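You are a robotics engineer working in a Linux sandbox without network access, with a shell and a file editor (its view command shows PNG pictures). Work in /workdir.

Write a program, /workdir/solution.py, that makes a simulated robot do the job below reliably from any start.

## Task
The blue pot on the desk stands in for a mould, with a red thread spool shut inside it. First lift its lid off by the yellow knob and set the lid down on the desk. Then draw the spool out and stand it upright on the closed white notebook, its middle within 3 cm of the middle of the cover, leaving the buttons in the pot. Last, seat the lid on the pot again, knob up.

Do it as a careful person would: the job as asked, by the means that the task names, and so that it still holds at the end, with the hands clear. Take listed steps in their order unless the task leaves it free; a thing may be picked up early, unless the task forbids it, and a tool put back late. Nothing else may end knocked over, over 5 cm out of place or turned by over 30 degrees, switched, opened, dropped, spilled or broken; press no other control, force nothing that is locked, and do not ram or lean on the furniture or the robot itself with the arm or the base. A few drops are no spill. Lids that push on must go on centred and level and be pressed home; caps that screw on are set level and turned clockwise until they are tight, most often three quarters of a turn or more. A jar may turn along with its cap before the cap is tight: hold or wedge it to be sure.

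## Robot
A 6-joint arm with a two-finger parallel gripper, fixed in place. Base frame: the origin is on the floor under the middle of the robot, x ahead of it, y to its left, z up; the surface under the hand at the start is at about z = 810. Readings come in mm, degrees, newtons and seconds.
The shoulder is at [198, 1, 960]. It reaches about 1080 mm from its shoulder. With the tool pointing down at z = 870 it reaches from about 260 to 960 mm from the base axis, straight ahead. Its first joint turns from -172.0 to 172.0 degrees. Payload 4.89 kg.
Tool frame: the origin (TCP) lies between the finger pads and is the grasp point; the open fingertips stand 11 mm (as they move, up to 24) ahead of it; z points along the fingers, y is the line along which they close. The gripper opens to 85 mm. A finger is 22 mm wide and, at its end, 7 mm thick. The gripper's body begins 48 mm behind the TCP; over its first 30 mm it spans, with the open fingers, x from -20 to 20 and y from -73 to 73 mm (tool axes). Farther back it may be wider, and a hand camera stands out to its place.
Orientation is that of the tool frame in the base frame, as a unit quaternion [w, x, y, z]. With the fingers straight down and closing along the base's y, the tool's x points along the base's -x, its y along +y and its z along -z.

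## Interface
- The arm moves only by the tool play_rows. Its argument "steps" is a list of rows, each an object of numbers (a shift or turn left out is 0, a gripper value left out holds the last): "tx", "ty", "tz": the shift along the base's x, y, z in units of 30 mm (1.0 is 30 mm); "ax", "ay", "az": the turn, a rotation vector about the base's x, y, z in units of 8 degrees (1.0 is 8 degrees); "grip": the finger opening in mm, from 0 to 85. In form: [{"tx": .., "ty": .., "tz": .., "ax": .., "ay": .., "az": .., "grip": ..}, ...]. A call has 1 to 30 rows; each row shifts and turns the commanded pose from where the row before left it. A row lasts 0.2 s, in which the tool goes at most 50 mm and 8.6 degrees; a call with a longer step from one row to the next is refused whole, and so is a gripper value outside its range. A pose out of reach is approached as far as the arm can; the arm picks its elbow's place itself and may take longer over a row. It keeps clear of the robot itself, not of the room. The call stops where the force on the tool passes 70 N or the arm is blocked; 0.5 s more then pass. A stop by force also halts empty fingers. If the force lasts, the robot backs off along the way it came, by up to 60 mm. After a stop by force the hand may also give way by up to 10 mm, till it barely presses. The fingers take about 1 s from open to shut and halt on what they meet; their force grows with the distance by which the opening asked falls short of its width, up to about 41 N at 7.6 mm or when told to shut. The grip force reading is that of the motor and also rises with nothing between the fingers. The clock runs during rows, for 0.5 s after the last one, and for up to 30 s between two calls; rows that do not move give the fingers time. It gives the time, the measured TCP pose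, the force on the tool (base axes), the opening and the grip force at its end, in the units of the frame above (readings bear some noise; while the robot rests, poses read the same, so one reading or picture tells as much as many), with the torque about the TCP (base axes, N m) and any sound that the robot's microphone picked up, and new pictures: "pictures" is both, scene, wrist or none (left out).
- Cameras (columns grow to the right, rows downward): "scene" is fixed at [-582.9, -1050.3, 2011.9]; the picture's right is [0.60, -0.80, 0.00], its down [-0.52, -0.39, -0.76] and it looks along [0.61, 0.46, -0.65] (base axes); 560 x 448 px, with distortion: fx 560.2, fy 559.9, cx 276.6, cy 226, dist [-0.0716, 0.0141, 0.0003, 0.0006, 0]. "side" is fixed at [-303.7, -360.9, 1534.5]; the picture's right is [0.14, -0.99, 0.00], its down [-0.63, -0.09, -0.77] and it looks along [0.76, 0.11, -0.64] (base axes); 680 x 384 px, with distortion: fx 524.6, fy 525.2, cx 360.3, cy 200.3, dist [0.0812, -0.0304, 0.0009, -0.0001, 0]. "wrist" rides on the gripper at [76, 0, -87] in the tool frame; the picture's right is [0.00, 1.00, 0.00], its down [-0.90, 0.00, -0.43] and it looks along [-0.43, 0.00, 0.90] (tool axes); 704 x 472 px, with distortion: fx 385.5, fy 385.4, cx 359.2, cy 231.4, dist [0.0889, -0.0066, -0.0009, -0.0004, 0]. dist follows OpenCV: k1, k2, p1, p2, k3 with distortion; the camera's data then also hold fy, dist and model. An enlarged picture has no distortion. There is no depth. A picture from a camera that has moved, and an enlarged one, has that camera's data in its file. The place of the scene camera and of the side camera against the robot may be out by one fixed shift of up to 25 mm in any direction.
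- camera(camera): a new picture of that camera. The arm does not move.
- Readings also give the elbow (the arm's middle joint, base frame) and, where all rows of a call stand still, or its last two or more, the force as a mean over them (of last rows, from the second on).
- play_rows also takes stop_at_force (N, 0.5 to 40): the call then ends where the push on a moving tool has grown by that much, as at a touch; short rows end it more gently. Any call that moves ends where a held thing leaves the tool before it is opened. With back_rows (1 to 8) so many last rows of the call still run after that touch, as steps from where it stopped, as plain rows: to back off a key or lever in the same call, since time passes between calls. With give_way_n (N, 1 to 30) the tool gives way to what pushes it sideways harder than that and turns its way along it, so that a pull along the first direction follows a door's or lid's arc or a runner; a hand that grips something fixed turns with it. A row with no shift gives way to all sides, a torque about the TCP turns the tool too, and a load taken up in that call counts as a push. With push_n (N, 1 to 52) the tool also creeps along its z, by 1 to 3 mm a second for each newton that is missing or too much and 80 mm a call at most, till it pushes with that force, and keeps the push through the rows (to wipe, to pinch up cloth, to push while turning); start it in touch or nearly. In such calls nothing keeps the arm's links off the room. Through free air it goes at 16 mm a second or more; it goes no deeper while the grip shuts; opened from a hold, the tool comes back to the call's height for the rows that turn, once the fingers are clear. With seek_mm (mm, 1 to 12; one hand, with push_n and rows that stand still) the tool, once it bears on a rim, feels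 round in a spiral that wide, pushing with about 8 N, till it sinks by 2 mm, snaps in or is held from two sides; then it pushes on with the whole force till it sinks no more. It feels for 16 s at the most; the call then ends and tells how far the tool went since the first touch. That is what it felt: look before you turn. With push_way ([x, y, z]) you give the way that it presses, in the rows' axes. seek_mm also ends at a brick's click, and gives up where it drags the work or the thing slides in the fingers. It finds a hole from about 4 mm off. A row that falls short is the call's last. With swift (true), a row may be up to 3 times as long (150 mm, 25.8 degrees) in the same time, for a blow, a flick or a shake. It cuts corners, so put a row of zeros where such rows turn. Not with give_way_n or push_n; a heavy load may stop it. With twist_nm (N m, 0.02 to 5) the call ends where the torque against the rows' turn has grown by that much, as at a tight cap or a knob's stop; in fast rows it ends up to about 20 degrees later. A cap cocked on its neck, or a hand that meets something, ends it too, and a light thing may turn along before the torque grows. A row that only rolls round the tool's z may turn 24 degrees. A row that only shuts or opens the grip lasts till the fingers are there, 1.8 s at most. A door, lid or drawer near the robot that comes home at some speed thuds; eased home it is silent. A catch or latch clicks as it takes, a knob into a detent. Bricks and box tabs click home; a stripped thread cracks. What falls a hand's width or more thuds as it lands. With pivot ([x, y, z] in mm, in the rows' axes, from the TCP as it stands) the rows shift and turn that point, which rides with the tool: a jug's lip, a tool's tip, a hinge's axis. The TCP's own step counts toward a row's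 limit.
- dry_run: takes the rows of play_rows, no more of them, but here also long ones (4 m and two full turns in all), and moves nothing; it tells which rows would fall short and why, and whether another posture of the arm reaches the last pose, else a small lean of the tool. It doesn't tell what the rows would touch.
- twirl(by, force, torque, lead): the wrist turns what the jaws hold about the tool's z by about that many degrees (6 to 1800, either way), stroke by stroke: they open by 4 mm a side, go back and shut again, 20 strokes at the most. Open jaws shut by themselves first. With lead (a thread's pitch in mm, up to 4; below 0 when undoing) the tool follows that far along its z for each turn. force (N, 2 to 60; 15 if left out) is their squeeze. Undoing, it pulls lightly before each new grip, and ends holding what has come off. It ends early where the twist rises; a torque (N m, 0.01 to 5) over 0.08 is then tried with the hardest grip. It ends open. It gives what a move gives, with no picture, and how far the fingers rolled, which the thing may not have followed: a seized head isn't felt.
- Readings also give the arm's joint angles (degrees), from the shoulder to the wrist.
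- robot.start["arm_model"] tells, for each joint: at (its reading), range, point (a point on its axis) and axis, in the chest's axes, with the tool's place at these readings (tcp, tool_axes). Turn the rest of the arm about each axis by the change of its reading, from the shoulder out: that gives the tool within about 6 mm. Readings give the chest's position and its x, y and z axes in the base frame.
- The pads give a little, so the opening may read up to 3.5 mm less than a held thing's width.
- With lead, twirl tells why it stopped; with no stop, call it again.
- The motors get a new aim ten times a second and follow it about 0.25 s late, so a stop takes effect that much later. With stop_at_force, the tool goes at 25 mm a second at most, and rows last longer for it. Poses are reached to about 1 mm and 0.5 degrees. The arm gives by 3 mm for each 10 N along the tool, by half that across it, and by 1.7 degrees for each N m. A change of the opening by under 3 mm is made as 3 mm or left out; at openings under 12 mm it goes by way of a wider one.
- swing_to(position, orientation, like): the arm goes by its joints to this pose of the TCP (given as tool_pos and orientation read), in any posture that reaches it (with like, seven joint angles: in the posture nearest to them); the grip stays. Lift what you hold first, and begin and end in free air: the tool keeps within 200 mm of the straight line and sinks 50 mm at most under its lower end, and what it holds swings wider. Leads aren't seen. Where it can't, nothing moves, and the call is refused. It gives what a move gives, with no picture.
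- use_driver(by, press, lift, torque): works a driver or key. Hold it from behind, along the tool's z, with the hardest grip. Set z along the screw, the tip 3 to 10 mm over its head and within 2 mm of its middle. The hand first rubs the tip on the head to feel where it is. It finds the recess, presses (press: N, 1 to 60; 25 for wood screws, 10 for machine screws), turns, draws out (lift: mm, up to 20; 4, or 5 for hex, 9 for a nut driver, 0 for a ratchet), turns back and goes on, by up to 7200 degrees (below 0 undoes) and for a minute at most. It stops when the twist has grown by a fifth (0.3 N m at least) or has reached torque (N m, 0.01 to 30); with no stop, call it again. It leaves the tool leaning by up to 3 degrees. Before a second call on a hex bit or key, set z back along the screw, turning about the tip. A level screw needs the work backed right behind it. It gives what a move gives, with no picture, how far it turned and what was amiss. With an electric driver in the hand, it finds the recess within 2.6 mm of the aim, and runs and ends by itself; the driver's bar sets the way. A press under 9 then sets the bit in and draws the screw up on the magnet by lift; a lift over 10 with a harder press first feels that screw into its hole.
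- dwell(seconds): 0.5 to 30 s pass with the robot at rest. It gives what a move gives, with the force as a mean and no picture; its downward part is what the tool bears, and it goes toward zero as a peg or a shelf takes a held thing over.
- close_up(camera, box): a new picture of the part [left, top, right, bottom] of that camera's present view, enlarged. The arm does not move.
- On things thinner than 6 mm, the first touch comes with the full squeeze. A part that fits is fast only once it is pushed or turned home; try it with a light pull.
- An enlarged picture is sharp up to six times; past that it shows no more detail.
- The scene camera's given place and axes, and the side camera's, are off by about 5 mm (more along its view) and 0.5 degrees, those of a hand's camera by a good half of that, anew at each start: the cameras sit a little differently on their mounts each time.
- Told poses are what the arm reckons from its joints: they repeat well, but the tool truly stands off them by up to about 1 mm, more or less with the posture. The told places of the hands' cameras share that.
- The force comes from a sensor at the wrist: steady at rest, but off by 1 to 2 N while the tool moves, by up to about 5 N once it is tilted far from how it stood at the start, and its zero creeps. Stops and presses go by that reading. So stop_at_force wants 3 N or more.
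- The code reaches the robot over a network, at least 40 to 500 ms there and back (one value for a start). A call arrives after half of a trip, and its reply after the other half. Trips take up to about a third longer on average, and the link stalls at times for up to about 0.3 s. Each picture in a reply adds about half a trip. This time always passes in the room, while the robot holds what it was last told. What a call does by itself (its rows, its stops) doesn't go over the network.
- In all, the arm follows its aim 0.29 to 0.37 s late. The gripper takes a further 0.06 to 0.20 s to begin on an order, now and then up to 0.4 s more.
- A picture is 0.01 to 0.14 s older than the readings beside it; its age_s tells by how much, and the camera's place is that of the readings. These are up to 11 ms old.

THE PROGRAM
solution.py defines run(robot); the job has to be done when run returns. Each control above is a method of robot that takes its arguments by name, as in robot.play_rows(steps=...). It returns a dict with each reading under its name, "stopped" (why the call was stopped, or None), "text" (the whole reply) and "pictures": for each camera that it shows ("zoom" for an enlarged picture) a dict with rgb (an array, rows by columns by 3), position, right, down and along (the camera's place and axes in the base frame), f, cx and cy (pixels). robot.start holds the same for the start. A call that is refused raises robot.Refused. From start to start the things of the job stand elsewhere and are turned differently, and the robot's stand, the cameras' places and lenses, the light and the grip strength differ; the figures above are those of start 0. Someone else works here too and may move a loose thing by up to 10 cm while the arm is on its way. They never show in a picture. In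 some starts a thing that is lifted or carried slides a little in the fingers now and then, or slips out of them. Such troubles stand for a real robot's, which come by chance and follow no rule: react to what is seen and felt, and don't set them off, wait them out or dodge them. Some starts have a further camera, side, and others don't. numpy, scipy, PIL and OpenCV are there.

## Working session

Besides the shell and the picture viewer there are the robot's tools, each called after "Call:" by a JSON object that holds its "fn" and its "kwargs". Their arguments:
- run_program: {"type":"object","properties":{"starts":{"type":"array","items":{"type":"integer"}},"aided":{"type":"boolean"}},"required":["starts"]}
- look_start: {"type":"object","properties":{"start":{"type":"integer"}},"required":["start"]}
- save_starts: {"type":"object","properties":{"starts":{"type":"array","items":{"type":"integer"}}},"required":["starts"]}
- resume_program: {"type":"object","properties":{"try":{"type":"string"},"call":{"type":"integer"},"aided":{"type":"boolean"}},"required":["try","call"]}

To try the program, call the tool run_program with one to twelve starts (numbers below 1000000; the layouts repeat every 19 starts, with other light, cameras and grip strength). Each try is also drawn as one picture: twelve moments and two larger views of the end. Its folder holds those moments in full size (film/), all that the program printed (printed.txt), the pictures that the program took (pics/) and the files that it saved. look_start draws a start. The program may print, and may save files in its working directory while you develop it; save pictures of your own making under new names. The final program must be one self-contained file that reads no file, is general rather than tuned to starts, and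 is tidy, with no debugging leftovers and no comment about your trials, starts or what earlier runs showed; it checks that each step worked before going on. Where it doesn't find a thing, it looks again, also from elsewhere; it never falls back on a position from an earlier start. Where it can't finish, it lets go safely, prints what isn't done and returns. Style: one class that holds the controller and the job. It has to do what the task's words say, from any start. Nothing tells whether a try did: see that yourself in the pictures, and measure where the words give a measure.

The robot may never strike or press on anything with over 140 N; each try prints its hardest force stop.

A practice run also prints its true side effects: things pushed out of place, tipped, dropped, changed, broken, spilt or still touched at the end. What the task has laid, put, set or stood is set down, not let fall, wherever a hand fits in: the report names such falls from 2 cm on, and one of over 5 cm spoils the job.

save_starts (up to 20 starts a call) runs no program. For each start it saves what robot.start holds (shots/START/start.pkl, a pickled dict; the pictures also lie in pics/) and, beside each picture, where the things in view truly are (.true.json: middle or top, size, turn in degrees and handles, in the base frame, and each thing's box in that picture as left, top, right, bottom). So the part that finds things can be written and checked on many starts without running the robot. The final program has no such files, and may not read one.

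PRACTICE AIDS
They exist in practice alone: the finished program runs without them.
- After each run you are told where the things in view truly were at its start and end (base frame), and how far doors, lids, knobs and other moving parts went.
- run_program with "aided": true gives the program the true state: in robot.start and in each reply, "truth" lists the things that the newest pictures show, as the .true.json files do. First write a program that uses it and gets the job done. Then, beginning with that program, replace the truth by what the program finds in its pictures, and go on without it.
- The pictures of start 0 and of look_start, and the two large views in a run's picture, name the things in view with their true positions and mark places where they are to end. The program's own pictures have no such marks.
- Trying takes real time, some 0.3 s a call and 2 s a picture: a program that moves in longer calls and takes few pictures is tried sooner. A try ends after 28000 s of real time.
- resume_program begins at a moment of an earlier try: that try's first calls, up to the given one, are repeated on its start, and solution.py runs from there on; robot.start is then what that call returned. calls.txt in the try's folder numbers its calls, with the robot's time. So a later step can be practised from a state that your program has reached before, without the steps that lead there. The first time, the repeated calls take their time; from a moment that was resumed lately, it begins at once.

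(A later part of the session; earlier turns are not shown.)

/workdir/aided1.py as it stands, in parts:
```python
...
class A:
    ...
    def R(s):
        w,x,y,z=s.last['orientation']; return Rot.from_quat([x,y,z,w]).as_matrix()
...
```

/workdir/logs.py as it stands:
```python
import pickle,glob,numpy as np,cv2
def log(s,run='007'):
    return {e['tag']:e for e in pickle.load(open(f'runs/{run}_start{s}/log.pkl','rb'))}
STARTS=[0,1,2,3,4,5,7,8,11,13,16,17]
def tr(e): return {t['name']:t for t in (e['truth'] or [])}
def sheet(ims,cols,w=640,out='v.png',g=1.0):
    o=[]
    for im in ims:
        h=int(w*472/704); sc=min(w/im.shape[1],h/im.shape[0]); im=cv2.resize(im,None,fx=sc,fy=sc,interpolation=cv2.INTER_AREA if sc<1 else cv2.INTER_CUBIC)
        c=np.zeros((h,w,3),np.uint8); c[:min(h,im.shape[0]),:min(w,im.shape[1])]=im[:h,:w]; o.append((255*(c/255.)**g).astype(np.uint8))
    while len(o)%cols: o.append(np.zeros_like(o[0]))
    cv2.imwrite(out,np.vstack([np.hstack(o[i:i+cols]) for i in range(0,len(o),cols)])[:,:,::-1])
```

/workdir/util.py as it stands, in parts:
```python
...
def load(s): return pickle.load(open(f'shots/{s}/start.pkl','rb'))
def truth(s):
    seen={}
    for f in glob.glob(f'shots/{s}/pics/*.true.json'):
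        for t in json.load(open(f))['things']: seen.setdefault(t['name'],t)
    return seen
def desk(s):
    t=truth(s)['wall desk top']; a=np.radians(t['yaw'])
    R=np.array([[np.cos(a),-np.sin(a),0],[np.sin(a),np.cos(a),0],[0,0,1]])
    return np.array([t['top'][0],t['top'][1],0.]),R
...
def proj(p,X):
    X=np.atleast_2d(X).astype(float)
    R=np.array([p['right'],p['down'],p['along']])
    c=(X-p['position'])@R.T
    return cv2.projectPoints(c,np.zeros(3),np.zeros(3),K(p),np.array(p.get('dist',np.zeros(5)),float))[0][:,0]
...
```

View /workdir/start0/pics/000_scene.png

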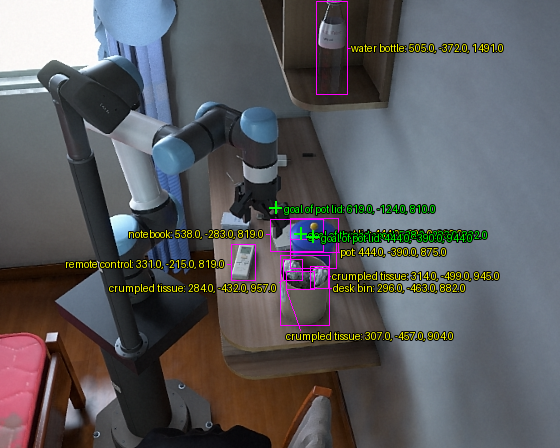

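```bash
cd /workdir; python -c "
from logs import *
L=log(0); 
sheet([L[t]['pics']['wrist']['rgb'] for t in ['survey0','survey1','cal0','cal1','cal2','cal3','atknob','lidover','lidleft','pot0','pot1','pot2']],3,w=600)
"; python -c "
from logs import *
L=log(1); 
sheet([L[t]['pics']['wrist']['rgb'] for t in ['pinch','lift1','book0','book1','book2','book3','pot4','lid0','lid1','lid4','lid5','end']],3,w=600,out='v2.png')
"
```

```text
(no output)
```

View /workdir/v.png

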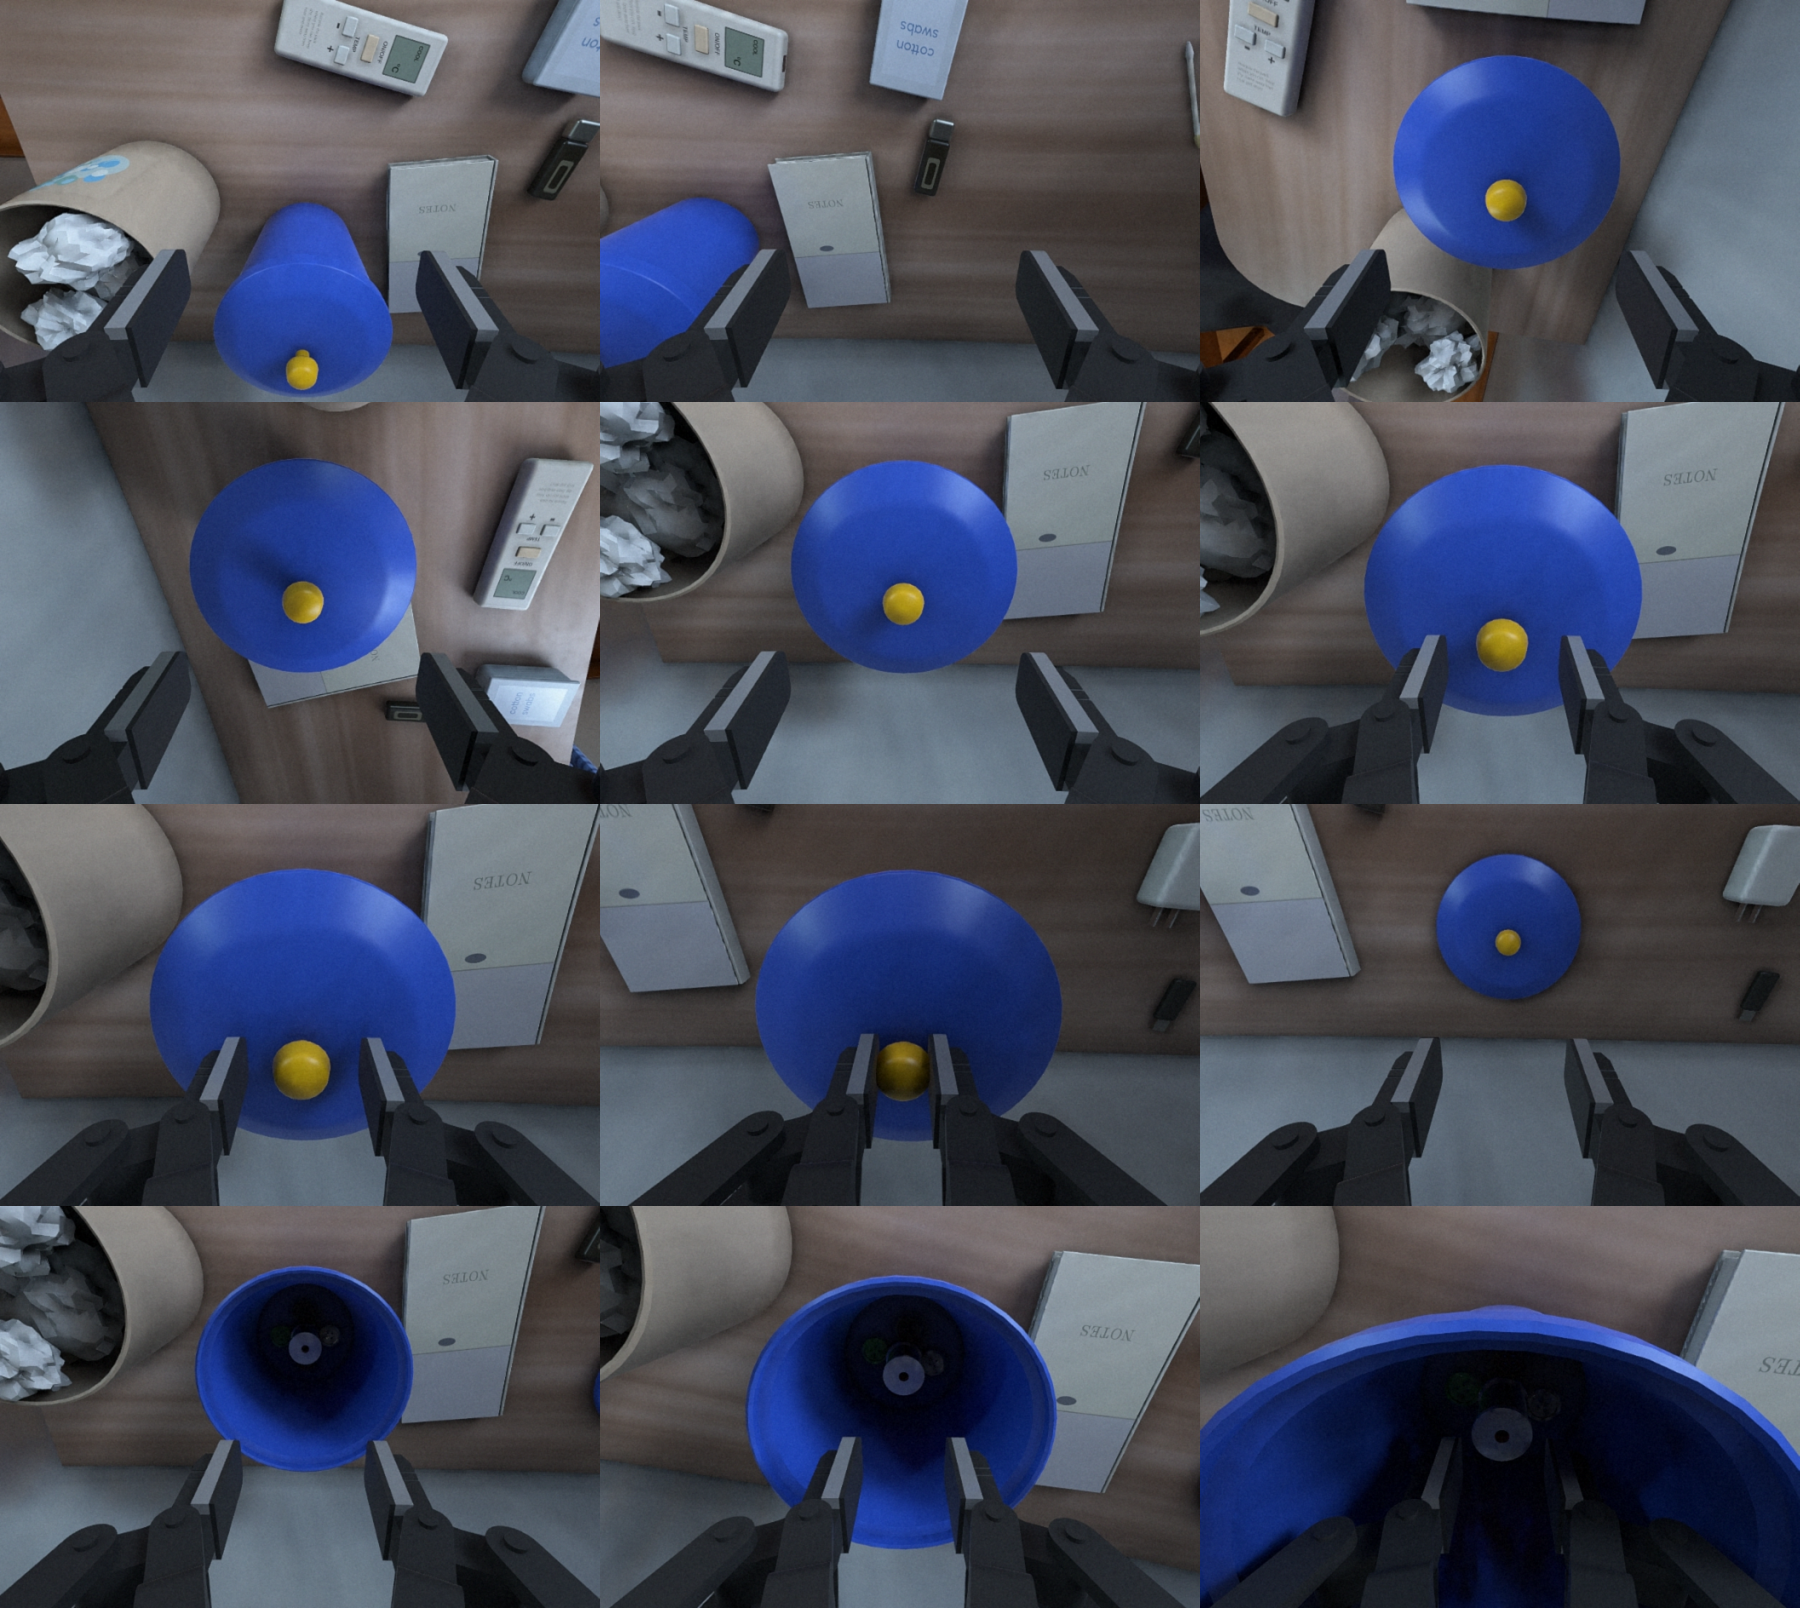

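View /workdir/v2.png

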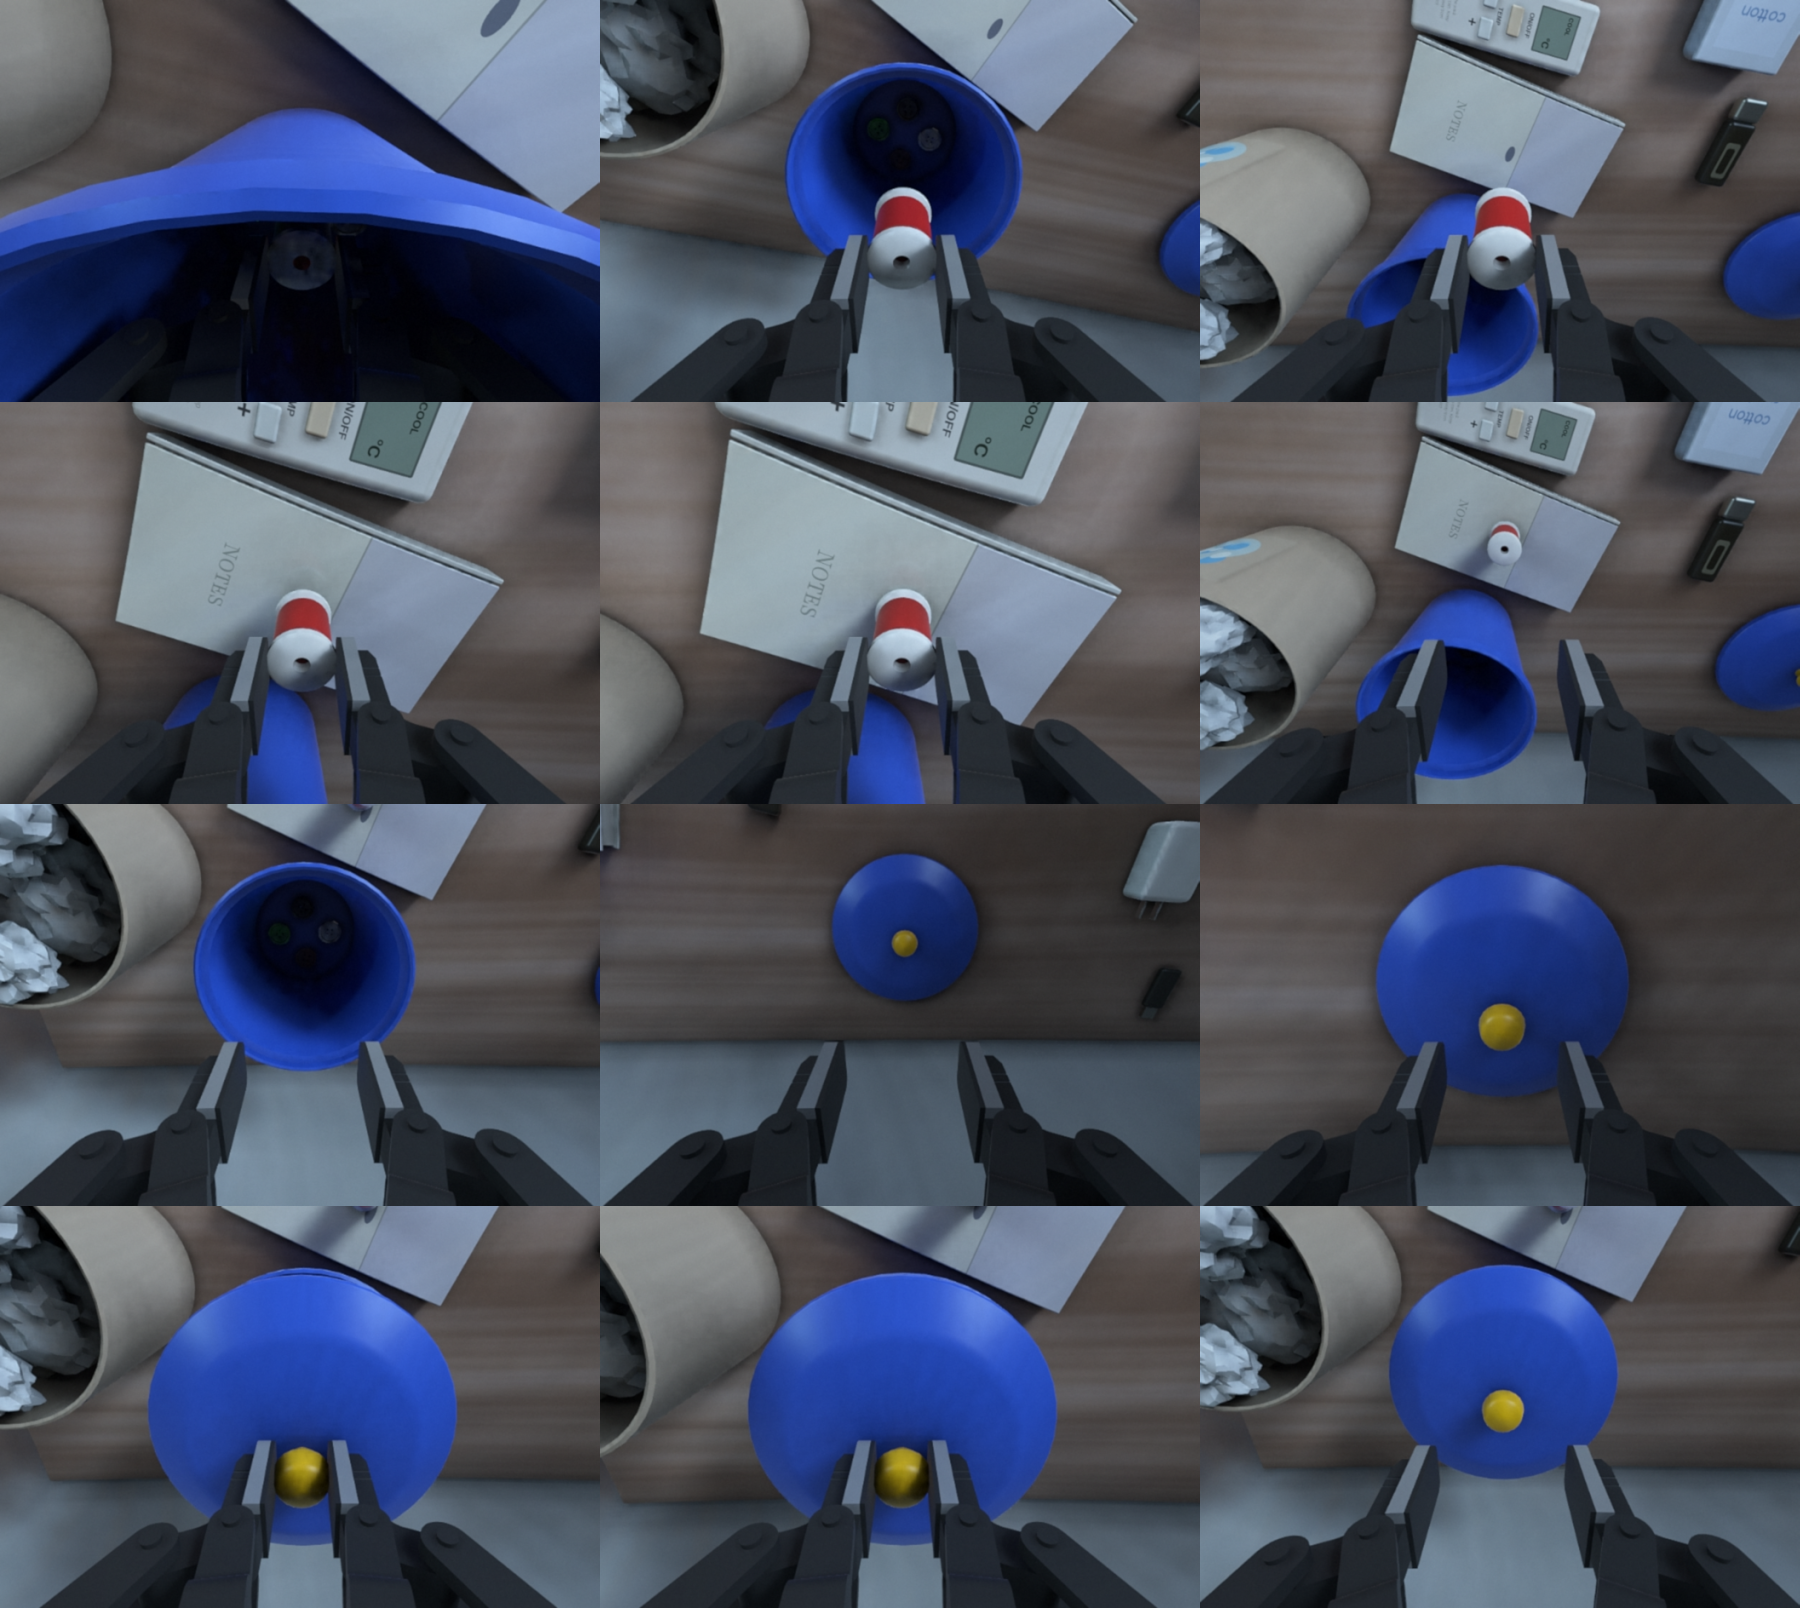

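```bash
cd /workdir; cat > t_col.py <<'E'
from logs import *; from util import *
import pickle
np.set_printoptions(precision=2,suppress=True,linewidth=200)
def samp(p,X,r=3):
    u,v=np.round(proj(p,X)[0]).astype(int)
    a=p['rgb'][max(v-r,0):v+r+1,max(u-r,0):u+r+1].reshape(-1,3).mean(0)
    h=cv2.cvtColor((a/255).astype(np.float32)[None,None],cv2.COLOR_RGB2HSV)[0,0]
    return '%3d %.2f %.2f|'%tuple(h)
print('knob, lid, desk, wall, book, book2, bin, spooltop, floor-in-pot')
for s in STARTS:
    L=log(s); o,R=desk(s); T=truth(s); T.update(tr(L['survey0'])); T.update(tr(L['cal2']))
    k=np.array(T['pot lid']['handles'][0]); p=L['cal2']['pics']['wrist']; q=L['survey0']['pics']['wrist']; q1=L['survey1']['pics']['wrist']
    n=np.array(T['notebook']['centre']); a=np.radians(T['notebook']['yaw']); e=np.array([-np.sin(a),np.cos(a),0])
    print(s,samp(p,k),samp(p,k+[30,0,-13]),samp(q1,o+R@[30,50,810]),samp(q1,o+R@[100,200,840]),samp(q,n+e*60+[0,0,9]),samp(q,n-e*60+[0,0,9]),samp(q,o+R@[420,-20,860]),samp(L['pot1']['pics']['wrist'],[k[0]+8,k[1],860],2),samp(L['pot1']['pics']['wrist'],[k[0]+22,k[1],860],2))
st=load(0); print(st['arm_model'])
E
python t_col.py
```

```text
knob, lid, desk, wall, book, book2, bin, spooltop, floor-in-pot
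0  49 0.82 0.70| 225 0.76 0.54|  16 0.17 0.30| 209 0.21 0.29| 224 0.39 0.18| 202 0.12 0.64|  35 0.05 0.62| 228 0.49 0.30| 233 0.91 0.08|
1  51 0.82 0.65| 225 0.79 0.52|  17 0.11 0.30| 209 0.24 0.28| 215 0.25 0.69| 202 0.15 0.72| 142 0.02 0.59| 226 0.54 0.33| 235 0.94 0.08|
2  50 0.85 0.65| 225 0.76 0.56|  16 0.13 0.31| 210 0.21 0.30| 217 0.22 0.62| 201 0.13 0.64|  49 0.03 0.59| 226 0.46 0.33| 234 0.92 0.07|
3  48 0.87 0.64| 226 0.76 0.52|   0 0.12 0.31| 219 0.20 0.32| 225 0.22 0.65| 217 0.13 0.68| 349 0.04 0.62| 229 0.49 0.30| 235 0.95 0.06|
4  50 0.87 0.66| 225 0.77 0.55|   9 0.11 0.30| 212 0.24 0.28| 220 0.23 0.66| 207 0.14 0.68|  32 0.01 0.58| 226 0.52 0.31| 233 0.91 0.07|
5  47 0.86 0.77| 226 0.75 0.58|  10 0.18 0.38| 219 0.18 0.34| 228 0.17 0.78| 217 0.08 0.78|  12 0.07 0.74| 231 0.45 0.33| 236 0.88 0.08|
7  50 0.87 0.69| 225 0.76 0.54|  15 0.14 0.32| 210 0.21 0.29| 218 0.21 0.67| 202 0.12 0.69|  33 0.05 0.59| 227 0.50 0.32| 233 0.91 0.09|
8  51 0.86 0.64| 225 0.77 0.53|  13 0.09 0.28| 207 0.24 0.29| 215 0.25 0.62| 202 0.15 0.66| 110 0.01 0.58| 225 0.51 0.29| 234 0.96 0.06|
11  49 0.87 0.62| 226 0.76 0.52|  13 0.14 0.30| 212 0.22 0.29| 219 0.21 0.61| 204 0.11 0.61|  29 0.04 0.55| 228 0.47 0.29| 236 0.89 0.06|
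13  48 0.84 0.72| 226 0.75 0.58|   9 0.15 0.32| 214 0.19 0.29| 224 0.20 0.76| 211 0.10 0.78|  15 0.06 0.68| 229 0.45 0.36| 236 0.88 0.09|
16  49 0.89 0.55| 225 0.76 0.44|  21 0.16 0.25| 205 0.18 0.24| 216 0.21 0.58| 192 0.09 0.59|  40 0.08 0.56| 228 0.47 0.22| 239 0.88 0.04|
17  47 0.76 0.88| 226 0.72 0.72|  16 0.16 0.41| 215 0.18 0.42| 222 0.19 0.85| 206 0.11 0.77|  23 0.07 0.63| 231 0.41 0.28| 231 0.90 0.09|
{'at': [-89.8, -12.46, 0.0, 100.05, 87.71, 89.51, -89.57], 'range': [[-170.0, 170.0], [-95.0, 112.0], [0.0, 0.0], [2.0, 164.0], [-66.0, 273.0], [-170.0, 170.0], [-175.0, 175.0]], 'point': [[60.0, 0.0, 0.0], [198.0, 0.5, 0.0], [198.0, 0.5, 0.0], [66.7, 91.8, 415.0], [68.0, -299.9, 431.5], [195.0, -299.5, 431.5], [196.2, -399.7, 331.7]], 'axis': [[0.0, 0.0, 1.0], [1.0, 0.0035, 0.0], [0.0, 0.0, 0.0], [1.0, 0.0035, 0.0], [-1.0, -0.0035, 0.0], [-0.0035, 1.0, -0.0021], [0.0085, -0.0021, -1.0]], 'slides': [False, False, False, False, False, False, False], 'tcp': [197.4, -400.0, 189.7], 'tool_axes': [[-1.0, 0.004, -0.0085], [0.004, 1.0, -0.002], [0.0085, -0.0021, -1.0]]}
```

```bash
cd /workdir; cat > vis.py <<'E'
import numpy as np, cv2
from scipy.optimize import least_squares
from scipy.spatial.transform import Rotation
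UP=np.array([0,0,1.])
KNOB_R=11.2
class V:
    def __init__(self): self.mount=np.zeros(6)
    def frame(self,pic,mount=None):
        m=self.mount if mount is None else mount
        axes=np.array([pic['right'],pic['down'],pic['along']],float)
        u,_,vt=np.linalg.svd(axes); axes=u@vt
        return pic['position']+m[:3]@axes, Rotation.from_rotvec(m[3:],degrees=True).as_matrix()@axes
    @staticmethod
    def lens(pic):
        return np.array([[pic['f'],0,pic['cx']],[0,pic.get('fy',pic['f']),pic['cy']],[0,0,1.]]),np.array(pic.get('dist',np.zeros(5)),float)
    def rays(self,pic,px,mount=None):
        n=cv2.undistortPoints(np.array(px,float).reshape(-1,1,2),*self.lens(pic))[:,0]
        eye,axes=self.frame(pic,mount)
        d=np.c_[n,np.ones(len(n))]@axes
        return eye,d/np.linalg.norm(d,axis=1)[:,None]
    def on_plane(self,pic,px,z,mount=None):
        eye,d=self.rays(pic,px,mount)
        return eye+d*((z-eye[2])/d[:,2])[:,None]
    def project(self,pic,pts):
        eye,axes=self.frame(pic); c=(np.reshape(pts,(-1,3))-eye)@axes.T
        return cv2.projectPoints(c,np.zeros(3),np.zeros(3),*self.lens(pic))[0][:,0]
    @staticmethod
    def mask(pic,colour):
        hue,spread,sat,val={'yellow':(48,14,.55,.12),'blue':(228,14,.58,.03),'red':(0,14,.55,.12)}[colour]
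        h,s,v=cv2.split(cv2.cvtColor(cv2.GaussianBlur(pic['rgb'].astype(np.float32)/255,(0,0),.7),cv2.COLOR_RGB2HSV))
        return ((np.abs((h-hue+180)%360-180)<spread)&(s>sat)&(v>val)).astype(np.uint8)
    @staticmethod
    def outlines(mask,least):
        cs=cv2.findContours(mask,cv2.RETR_EXTERNAL,cv2.CHAIN_APPROX_NONE)[0]
        return [c[:,0].astype(float) for c in sorted(cs,key=cv2.contourArea,reverse=True) if cv2.contourArea(c)>=least]
    def ball(self,pic,c,mount=None):
        eye,d=self.rays(pic,c,mount)
        keep=np.ones(len(d),bool)
        for _ in range(4):
            w=np.linalg.lstsq(d[keep],np.ones(keep.sum()),rcond=None)[0]
            ang=np.arccos(np.clip(d@w/np.linalg.norm(w),-1,1)); r=ang-np.arccos(1/np.linalg.norm(w))
            keep=np.abs(r)<=max(1.5*np.median(np.abs(r)),.7/pic['f'])*1.5
        return eye,w/np.linalg.norm(w),np.arccos(1/np.linalg.norm(w))+.5/pic['f']
    @staticmethod
    def circle(xy,radius,tol=1.5):
        rng=np.random.default_rng(0)
        a,b=xy[rng.integers(len(xy),size=(2,300))]
        half=np.linalg.norm(b-a,axis=1)/2; ok=(half>.3*radius)&(half<radius)
        n=(b-a)[ok][:,::-1]*[1,-1]/(2*half[ok,None])
        cs=(a+b)[ok]/2+n*np.sqrt(radius**2-half[ok]**2)[:,None]
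        c=cs[np.argmax((np.abs(np.linalg.norm(xy[None]-cs[:,None],axis=2)-radius)<2*tol).sum(1))]; r=radius
        for t in(3*tol,2*tol,tol,tol):
            keep=np.abs(np.linalg.norm(xy-c,axis=1)-r)<t
            w=np.linalg.lstsq(np.c_[2*xy[keep],np.ones(keep.sum())],(xy[keep]**2).sum(1),rcond=None)[0]
            c=w[:2]; r=np.sqrt(w[2]+c@c)
        return c,r,keep
E
cat > t_cal.py <<'E'
from logs import *; from util import *; from vis import *
np.set_printoptions(precision=2,suppress=True,linewidth=200)
import sys
def calib(v,pics,uselid=True,usek=True):
    obs=[]
    for p in pics:
        c=v.outlines(v.mask(p,'yellow'),50)[0]
        e,d,a=v.ball(p,c); k=e+d*KNOB_R/np.sin(a)
        px=v.project(p,k)
        b=v.outlines(v.mask(p,'blue'),50)[0]
        _,_,keep=v.circle(v.on_plane(p,b,942)[:,:2],69,1.0)
        obs.append((p,px,b[keep][::5],k,a))
    def res(x):
        m=x[:6]; k=x[6:9]; r=[m[:3]/3*.1,m[3:]/.3*.1,[(k[2]-975)*10]]
        for p,px,b,_,a in obs:
            e,d=v.rays(p,px,m)
            if usek: r.append(np.cross(d[0],k-e))
            if uselid: r.append((np.linalg.norm(v.on_plane(p,b,x[9],m)[:,:2]-x[11:13],axis=1)-x[10])*np.sqrt(8/len(b)))
        r.append((x[9:11]-[942,69])*.01); r.append((x[11:13]-k[:2])*.5)
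        return np.concatenate(r)
    s=least_squares(res,np.r_[np.zeros(6),obs[0][3],942,69,obs[0][3][:2]])
    v.mount=s.x[:6]
    return s.x,np.sqrt(2*s.cost),[np.linalg.norm(s.x[6:9]-v.frame(o[0])[0])*np.sin(o[4]) for o in obs]
if __name__=='__main__':
  for s in STARTS:
    L=log(s); T=tr(L['cal2']); k=np.array(T['pot lid']['handles'][0])
    for ul in(False,True):
        v=V(); x,c,rr=calib(v,[L[t]['pics']['wrist'] for t in['cal0','cal1','cal2','cal3']],ul)
        p=L['pot1']['pics']['wrist']
        b=v.outlines(v.mask(p,'blue'),50)[0]; cc,r,keep=v.circle(v.on_plane(p,b,941)[:,:2],68,1.0)
        print(s,x[:6],'knob err',x[6:9]-k,x[9:11],x[11:13]-x[6:8],'cost %.2f'%c,'r %.2f'%np.mean(rr),'pot',cc-tr(L['pot1'])['pot']['centre'][:2],'%.1f'%r)
E
python t_cal.py; python -c "
from logs import *
L=log(0); print(tr(L['pot1'])['pot'],tr(L['pot1'])['thread spool']); print(L['pot1']['pics']['wrist']['position'],L['pot1']['pics']['wrist']['right'],L['pot1']['tool_pos'],L['pot1']['orientation'])"
```

```text
0 [ 2.12  0.36 -4.64 -0.24  0.36  0.21] knob err [-0.61 -1.11 -0.  ] [942.  69.] [0. 0.] cost 0.28 r 10.55 pot [-0.59 -1.2 ] 68.6
0 [ 1.87  1.78 -1.84 -0.69  0.24  0.22] knob err [-0.54 -1.05 -0.  ] [943.75  68.47] [ 0.36 -0.03] cost 1.63 r 10.37 pot [-0.75 -0.9 ] 67.1
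1 [ 1.05 -1.52 -0.21 -0.04 -0.33 -0.14] knob err [-0.1  0.5  0. ] [942.  69.] [0. 0.] cost 0.24 r 10.26 pot [-0.3   0.84] 67.2
1 [ 1.03 -0.03  2.43 -0.51 -0.26 -0.08] knob err [-0.19  0.41  0.  ] [943.76  67.66] [ 0.15 -0.05] cost 1.79 r 10.09 pot [-0.63  0.79] 65.8
2 [-1.09  1.66 -3.77 -0.15  0.1   0.03] knob err [-0.23  0.12 -0.  ] [942.  69.] [0. 0.] cost 0.23 r 10.46 pot [-0.1   0.33] 68.0
2 [-0.69  3.34 -0.66 -0.7   0.25  0.12] knob err [-0.25  0.12 -0.  ] [943.95  67.94] [0.12 0.09] cost 1.83 r 10.26 pot [-0.43  0.43] 66.3
3 [-0.36  1.43 -4.36 -0.13  0.02  0.01] knob err [-0.15 -0.02 -0.  ] [942.  69.] [0. 0.] cost 0.28 r 10.39 pot [-0.23 -0.04] 67.7
3 [-0.75  2.61 -2.19 -0.51 -0.09  0.16] knob err [-0.19 -0.04 -0.  ] [943.07  68.33] [0.04 0.07] cost 2.13 r 10.25 pot [-0.46  0.04] 66.5
4 [-1.68  0.66 -0.75 -0.03 -0.29 -0.14] knob err [-0.04  0.58 -0.  ] [942.  69.] [0. 0.] cost 0.37 r 10.41 pot [-0.25  0.54] 68.0
4 [-1.99  2.52  3.39 -0.63 -0.35  0.08] knob err [-0.12  0.48 -0.  ] [943.37  67.89] [0.15 0.01] cost 2.09 r 10.14 pot [-0.7   0.58] 65.8
5 [-2.06 -1.45 -1.95 -0.14  0.03 -0.01] knob err [ 0.26  0.3  -0.  ] [942.  69.] [0. 0.] cost 0.32 r 10.67 pot [0.36 0.36] 69.1
5 [-2.32  0.5   1.51 -0.76 -0.06 -0.06] knob err [0.2  0.27 0.  ] [943.05  68.82] [0.06 0.08] cost 2.33 r 10.44 pot [-0.03  0.53] 67.2
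7 [-0.94 -0.06  0.7   0.02 -0.35 -0.18] knob err [0.35 0.51 0.  ] [942.  69.] [0. 0.] cost 0.16 r 10.52 pot [0.27 0.44] 68.2
7 [-0.86  1.64  3.25 -0.54 -0.28 -0.1 ] knob err [0.28 0.44 0.  ] [943.64  68.38] [ 0.07 -0.  ] cost 2.03 r 10.35 pot [-0.1   0.47] 66.8
8 [-0.74  0.07  2.55  0.12  0.   -0.01] knob err [-0.31  0.08  0.  ] [942.  69.] [0. 0.] cost 0.23 r 10.34 pot [-0.77  0.19] 67.4
8 [-0.99  1.08  4.39 -0.21 -0.06 -0.07] knob err [-0.36  0.03  0.  ] [943.9   68.08] [ 0.06 -0.01] cost 1.95 r 10.22 pot [-0.98  0.23] 66.4
11 [-1.24  1.95  0.45  0.08  0.02 -0.  ] knob err [-0.39 -0.6  -0.  ] [942.  69.] [0. 0.] cost 0.12 r 10.52 pot [-0.29 -0.83] 68.3
11 [-1.39  4.11  4.85 -0.65 -0.03  0.1 ] knob err [-0.42 -0.6   0.  ] [943.91  67.72] [ 0.12 -0.06] cost 1.79 r 10.24 pot [-0.74 -0.56] 66.0
13 [-2.88 -0.89 -1.35 -0.09 -0.12 -0.1 ] knob err [ 0.16  1.1  -0.  ] [942.  69.] [0. 0.] cost 0.21 r 10.44 pot [-0.29  1.24] 67.3
13 [-3.02  0.19 -0.36 -0.45 -0.14 -0.1 ] knob err [ 0.11  1.03 -0.  ] [943.72  68.29] [0.03 0.11] cost 2.03 r 10.37 pot [-0.47  1.21] 66.7
16 [-0.56  1.56  0.08  0.05  0.08  0.01] knob err [ 0.16 -0.1  -0.  ] [942.  69.] [0. 0.] cost 0.20 r 10.38 pot [-0.17 -0.11] 66.9
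16 [-0.81  2.83  1.9  -0.38  0.03 -0.11] knob err [ 0.11 -0.17  0.  ] [943.83  67.65] [0.1  0.04] cost 1.97 r 10.26 pot [-0.4  -0.08] 65.9
17 [-5.98 -0.65 -2.13 -0.16 -0.2  -0.17] knob err [-0.14  0.08 -0.  ] [942.  69.] [0. 0.] cost 0.34 r 10.41 pot [ 0.16 -0.33] 67.5
17 [-5.79  0.34  0.12 -0.46 -0.1  -0.01] knob err [-0.05  0.07 -0.  ] [943.86  68.  ] [-0.07  0.  ] cost 2.05 r 10.26 pot [ 0.4  -0.49] 66.3
{'name': 'pot', 'centre': [444.0, -390.0, 875.0], 'size': [136.0, 133.0, 131.0], 'yaw': -135.0, 'tilt': 0, 'foot_top_z': [810.0, 941.0]} {'name': 'thread spool', 'centre': [444.0, -390.0, 839.0], 'size': [28.0, 28.0, 43.0], 'yaw': -135.0, 'tilt': 0, 'foot_top_z': [817.0, 860.0]}
[ 378.6 -349.6 1066.4] [0.5317 0.8469 0.0021] [443.4, -389.9, 979.3] [-0.001, 0.276, 0.961, 0.002]
```

```bash
cd /workdir; cat > t_sp.py <<'E'
from t_cal import *
def ortho(v,p,c,z,half,res):
    g=np.arange(-half,half+1e-6,res); X,Y=np.meshgrid(c[0]+g,c[1]+g)
    px=v.project(p,np.c_[X.ravel(),Y.ravel(),np.full(X.size,z)]).reshape(*X.shape,2).astype(np.float32)
    return cv2.remap(p['rgb'],px[...,0],px[...,1],cv2.INTER_LINEAR),g
def disc(v,p,c,z,half=40):
    im,g=ortho(v,p,c,z,half,.25)
    a=np.sqrt(im[...,:2].astype(np.float32).mean(2)+4)
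    r=np.hypot(*np.mgrid[-68:69,-68:69])*.25
    inner=((r>10.5)&(r<14)).astype(np.float32); outer=((r>14)&(r<17)).astype(np.float32)
    s=cv2.filter2D(a,-1,inner/inner.sum()-outer/outer.sum())
    i,j=np.unravel_index(s.argmax(),s.shape)
    return np.array([c[0]+g[j],c[1]+g[i]]),s.max(),im
from scipy.spatial.transform import Rotation as Rot
def toolR(e):
    w,x,y,z=e['orientation']; return Rot.from_quat([x,y,z,w]).as_matrix()
if __name__=='__main__':
  ims=[]
  for s in STARTS:
    L=log(s); v=V(); x,c,rr=calib(v,[L[t]['pics']['wrist'] for t in['cal0','cal1','cal2','cal3']],False)
    R=toolR(L['pot2']); out=[]
    p=L['lidup']['pics']['wrist']; e,d,a=v.ball(p,v.outlines(v.mask(p,'yellow'),50)[0]); k=e+d*10.4/np.sin(a)
    kk=(k-L['lidup']['tool_pos'])@toolR(L['lidup'])
    for t in('pot0','pot1'):
        p=L[t]['pics']['wrist']; b=v.outlines(v.mask(p,'blue'),50)[0]; cc,r,keep=v.circle(v.on_plane(p,b,941)[:,:2],68,1.0)
        out.append((cc-x[6:8])@R[:2,:2])
    for t in('pot0','pot1','pot2'):
        q,sc,im=disc(v,L[t]['pics']['wrist'],x[6:8],860.5); out.append(np.r_[(q-x[6:8])@R[:2,:2],sc]); ims.append(im)
    print(s,'held knob',kk,*out)
E
python t_sp.py
```

```text
0 held knob [-8.74 -0.83 27.56] [ 0.17 -0.08] [-0.07 -0.06] [ 0.56 -0.05  3.58] [ 0.56 -0.05  3.72] [ 0.56 -0.05  2.87]
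1 held knob [-7.9  -0.12 26.95] [0.21 0.37] [0.35 0.19] [0.4  0.64 3.82] [0.48 0.29 3.89] [ 0.56 -0.05  3.17]
2 held knob [-6.13  0.1  24.43] [-0.23  0.12] [-0.    0.25] [-0.08  0.34  4.02] [0.27 0.42 4.17] [ 0.77 -0.19  3.38]
3 held knob [-7.49 -0.04 26.1 ] [0.62 0.13] [ 0.07 -0.06] [1.25 0.11 3.51] [ 0.77 -0.19  3.64] [0.69 0.16 2.89]
4 held knob [-7.27 -0.16 27.26] [ 0.93 -0.1 ] [ 0.15 -0.14] [ 1.46 -0.02  3.46] [ 0.77 -0.18  3.75] [ 0.77 -0.18  2.92]
5 held knob [-2.99  0.88 17.18] [ 0.99 -0.86] [-0.06  0.1 ] [ 1.7  -1.06  4.24] [ 0.77 -0.19  4.18] [ 0.56 -0.05  3.42]
7 held knob [-5.6   0.18 23.48] [0.16 0.25] [ 0.03 -0.11] [0.27 0.42 3.59] [ 0.56 -0.05  3.78] [ 0.56 -0.05  2.98]
8 held knob [-9.04 -0.53 28.12] [0.08 0.05] [ 0.45 -0.15] [ 0.21 -0.13  3.34] [ 0.63 -0.4   3.57] [ 0.56 -0.05  2.94]
11 held knob [-4.79  0.38 21.77] [0.23 0.01] [-0.21 -0.14] [ 0.21 -0.13  3.5 ] [ 0.08 -0.34  3.53] [ 0.63 -0.4   2.85]
13 held knob [-3.97  0.5  22.18] [ 0.11 -0.38] [ 0.45 -0.12] [ 0.42 -0.27  4.33] [ 0.77 -0.19  4.34] [ 0.77 -0.19  3.32]
16 held knob [-5.34 -0.39 24.24] [ 0.27 -0.1 ] [ 0.28 -0.18] [ 0.42 -0.27  3.27] [ 0.42 -0.27  3.38] [0.9  0.03 2.74]
17 held knob [ 0.29 -0.3  13.22] [0.11 0.28] [ 0.47 -0.2 ] [0.43 0.36 4.35] [ 0.79 -0.07  4.08] [ 0.6  -0.37  3.69]
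```

```bash
cd /workdir; ls runs/007_start0 runs/007_start0/film; python - <<'E'
import cv2,numpy as np,glob
ims=[]
for s in (0,1,2,3,5,17):
    f=f'shots/{s}/pics/000_side.png'
    im=cv2.imread(f)
    if im is not None: ims.append(im); print(s,im.shape)
from logs import *
sheet([i[:,:,::-1] for i in ims],2,w=800,g=.8)
E
```

```text
runs/007_start0:
calls.txt
film
film.png
log.pkl
pics
printed.txt
solution.py

runs/007_start0/film:
00_0s.png
01_7s.png
02_21s.png
03_28s.png
04_34s.png
05_39s.png
06_51s.png
07_60s.png
08_66s.png
09_72s.png
10_83s.png
11_87s.png
0 (384, 680, 3)
1 (384, 680, 3)
2 (384, 680, 3)
3 (384, 680, 3)
5 (384, 680, 3)
17 (384, 680, 3)
```

View /workdir/v.png

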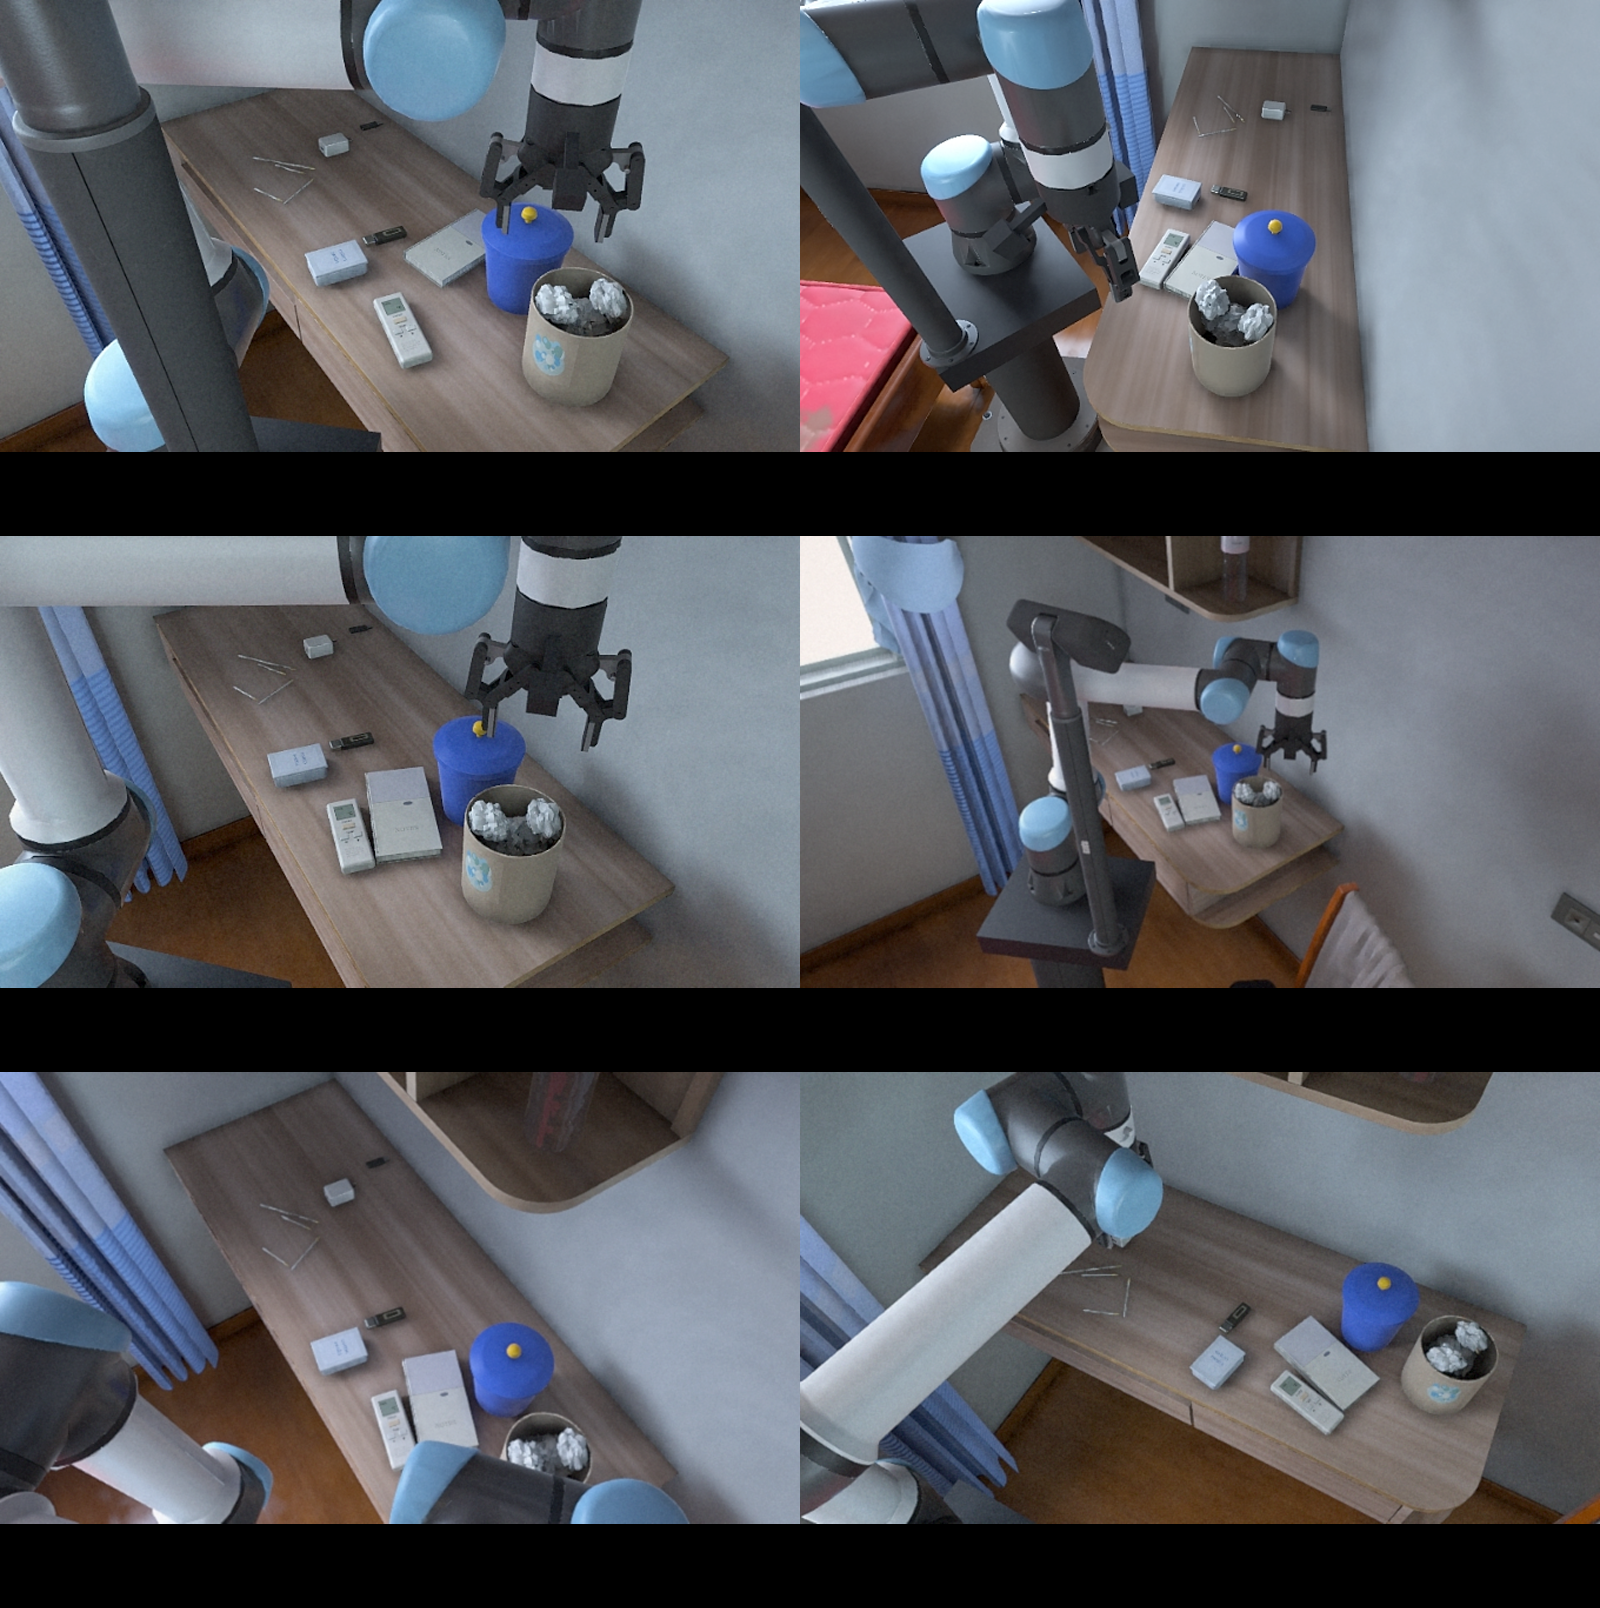

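```bash
cd /workdir; cat > t_desk.py <<'E'
from t_cal import *
def chroma(p):
    a=np.log(cv2.GaussianBlur(p['rgb'].astype(np.float32),(0,0),1.5)+4)
    return a[...,0]-a[...,1], a[...,1]-a[...,2], a.mean(2)
import matplotlib; matplotlib.use('Agg'); import matplotlib.pyplot as plt
fig,ax=plt.subplots(4,4,figsize=(20,13))
for row,(s,t) in enumerate([(0,'cal0'),(1,'survey0'),(8,'survey1'),(17,'survey0')]):
    p=log(s)[t]['pics']['wrist']; a,b,l=chroma(p)
    ax[row,0].imshow(p['rgb']); ax[row,1].imshow(a,vmin=-.2,vmax=.3,cmap='nipy_spectral'); ax[row,2].imshow(b,vmin=-.25,vmax=.25,cmap='nipy_spectral')
    g=np.hypot(cv2.Sobel(l,-1,1,0),cv2.Sobel(l,-1,0,1))/8
    ax[row,3].imshow(g,vmin=0,vmax=.1,cmap='nipy_spectral')
for a in ax.ravel(): a.axis('off')
plt.tight_layout(); plt.savefig('v.png',dpi=85)
E
python t_desk.py 2>&1 | tail -3
```

```text
    import matplotlib; matplotlib.use('Agg'); import matplotlib.pyplot as plt
    ^^^^^^^^^^^^^^^^^
ModuleNotFoundError: No module named 'matplotlib'
```

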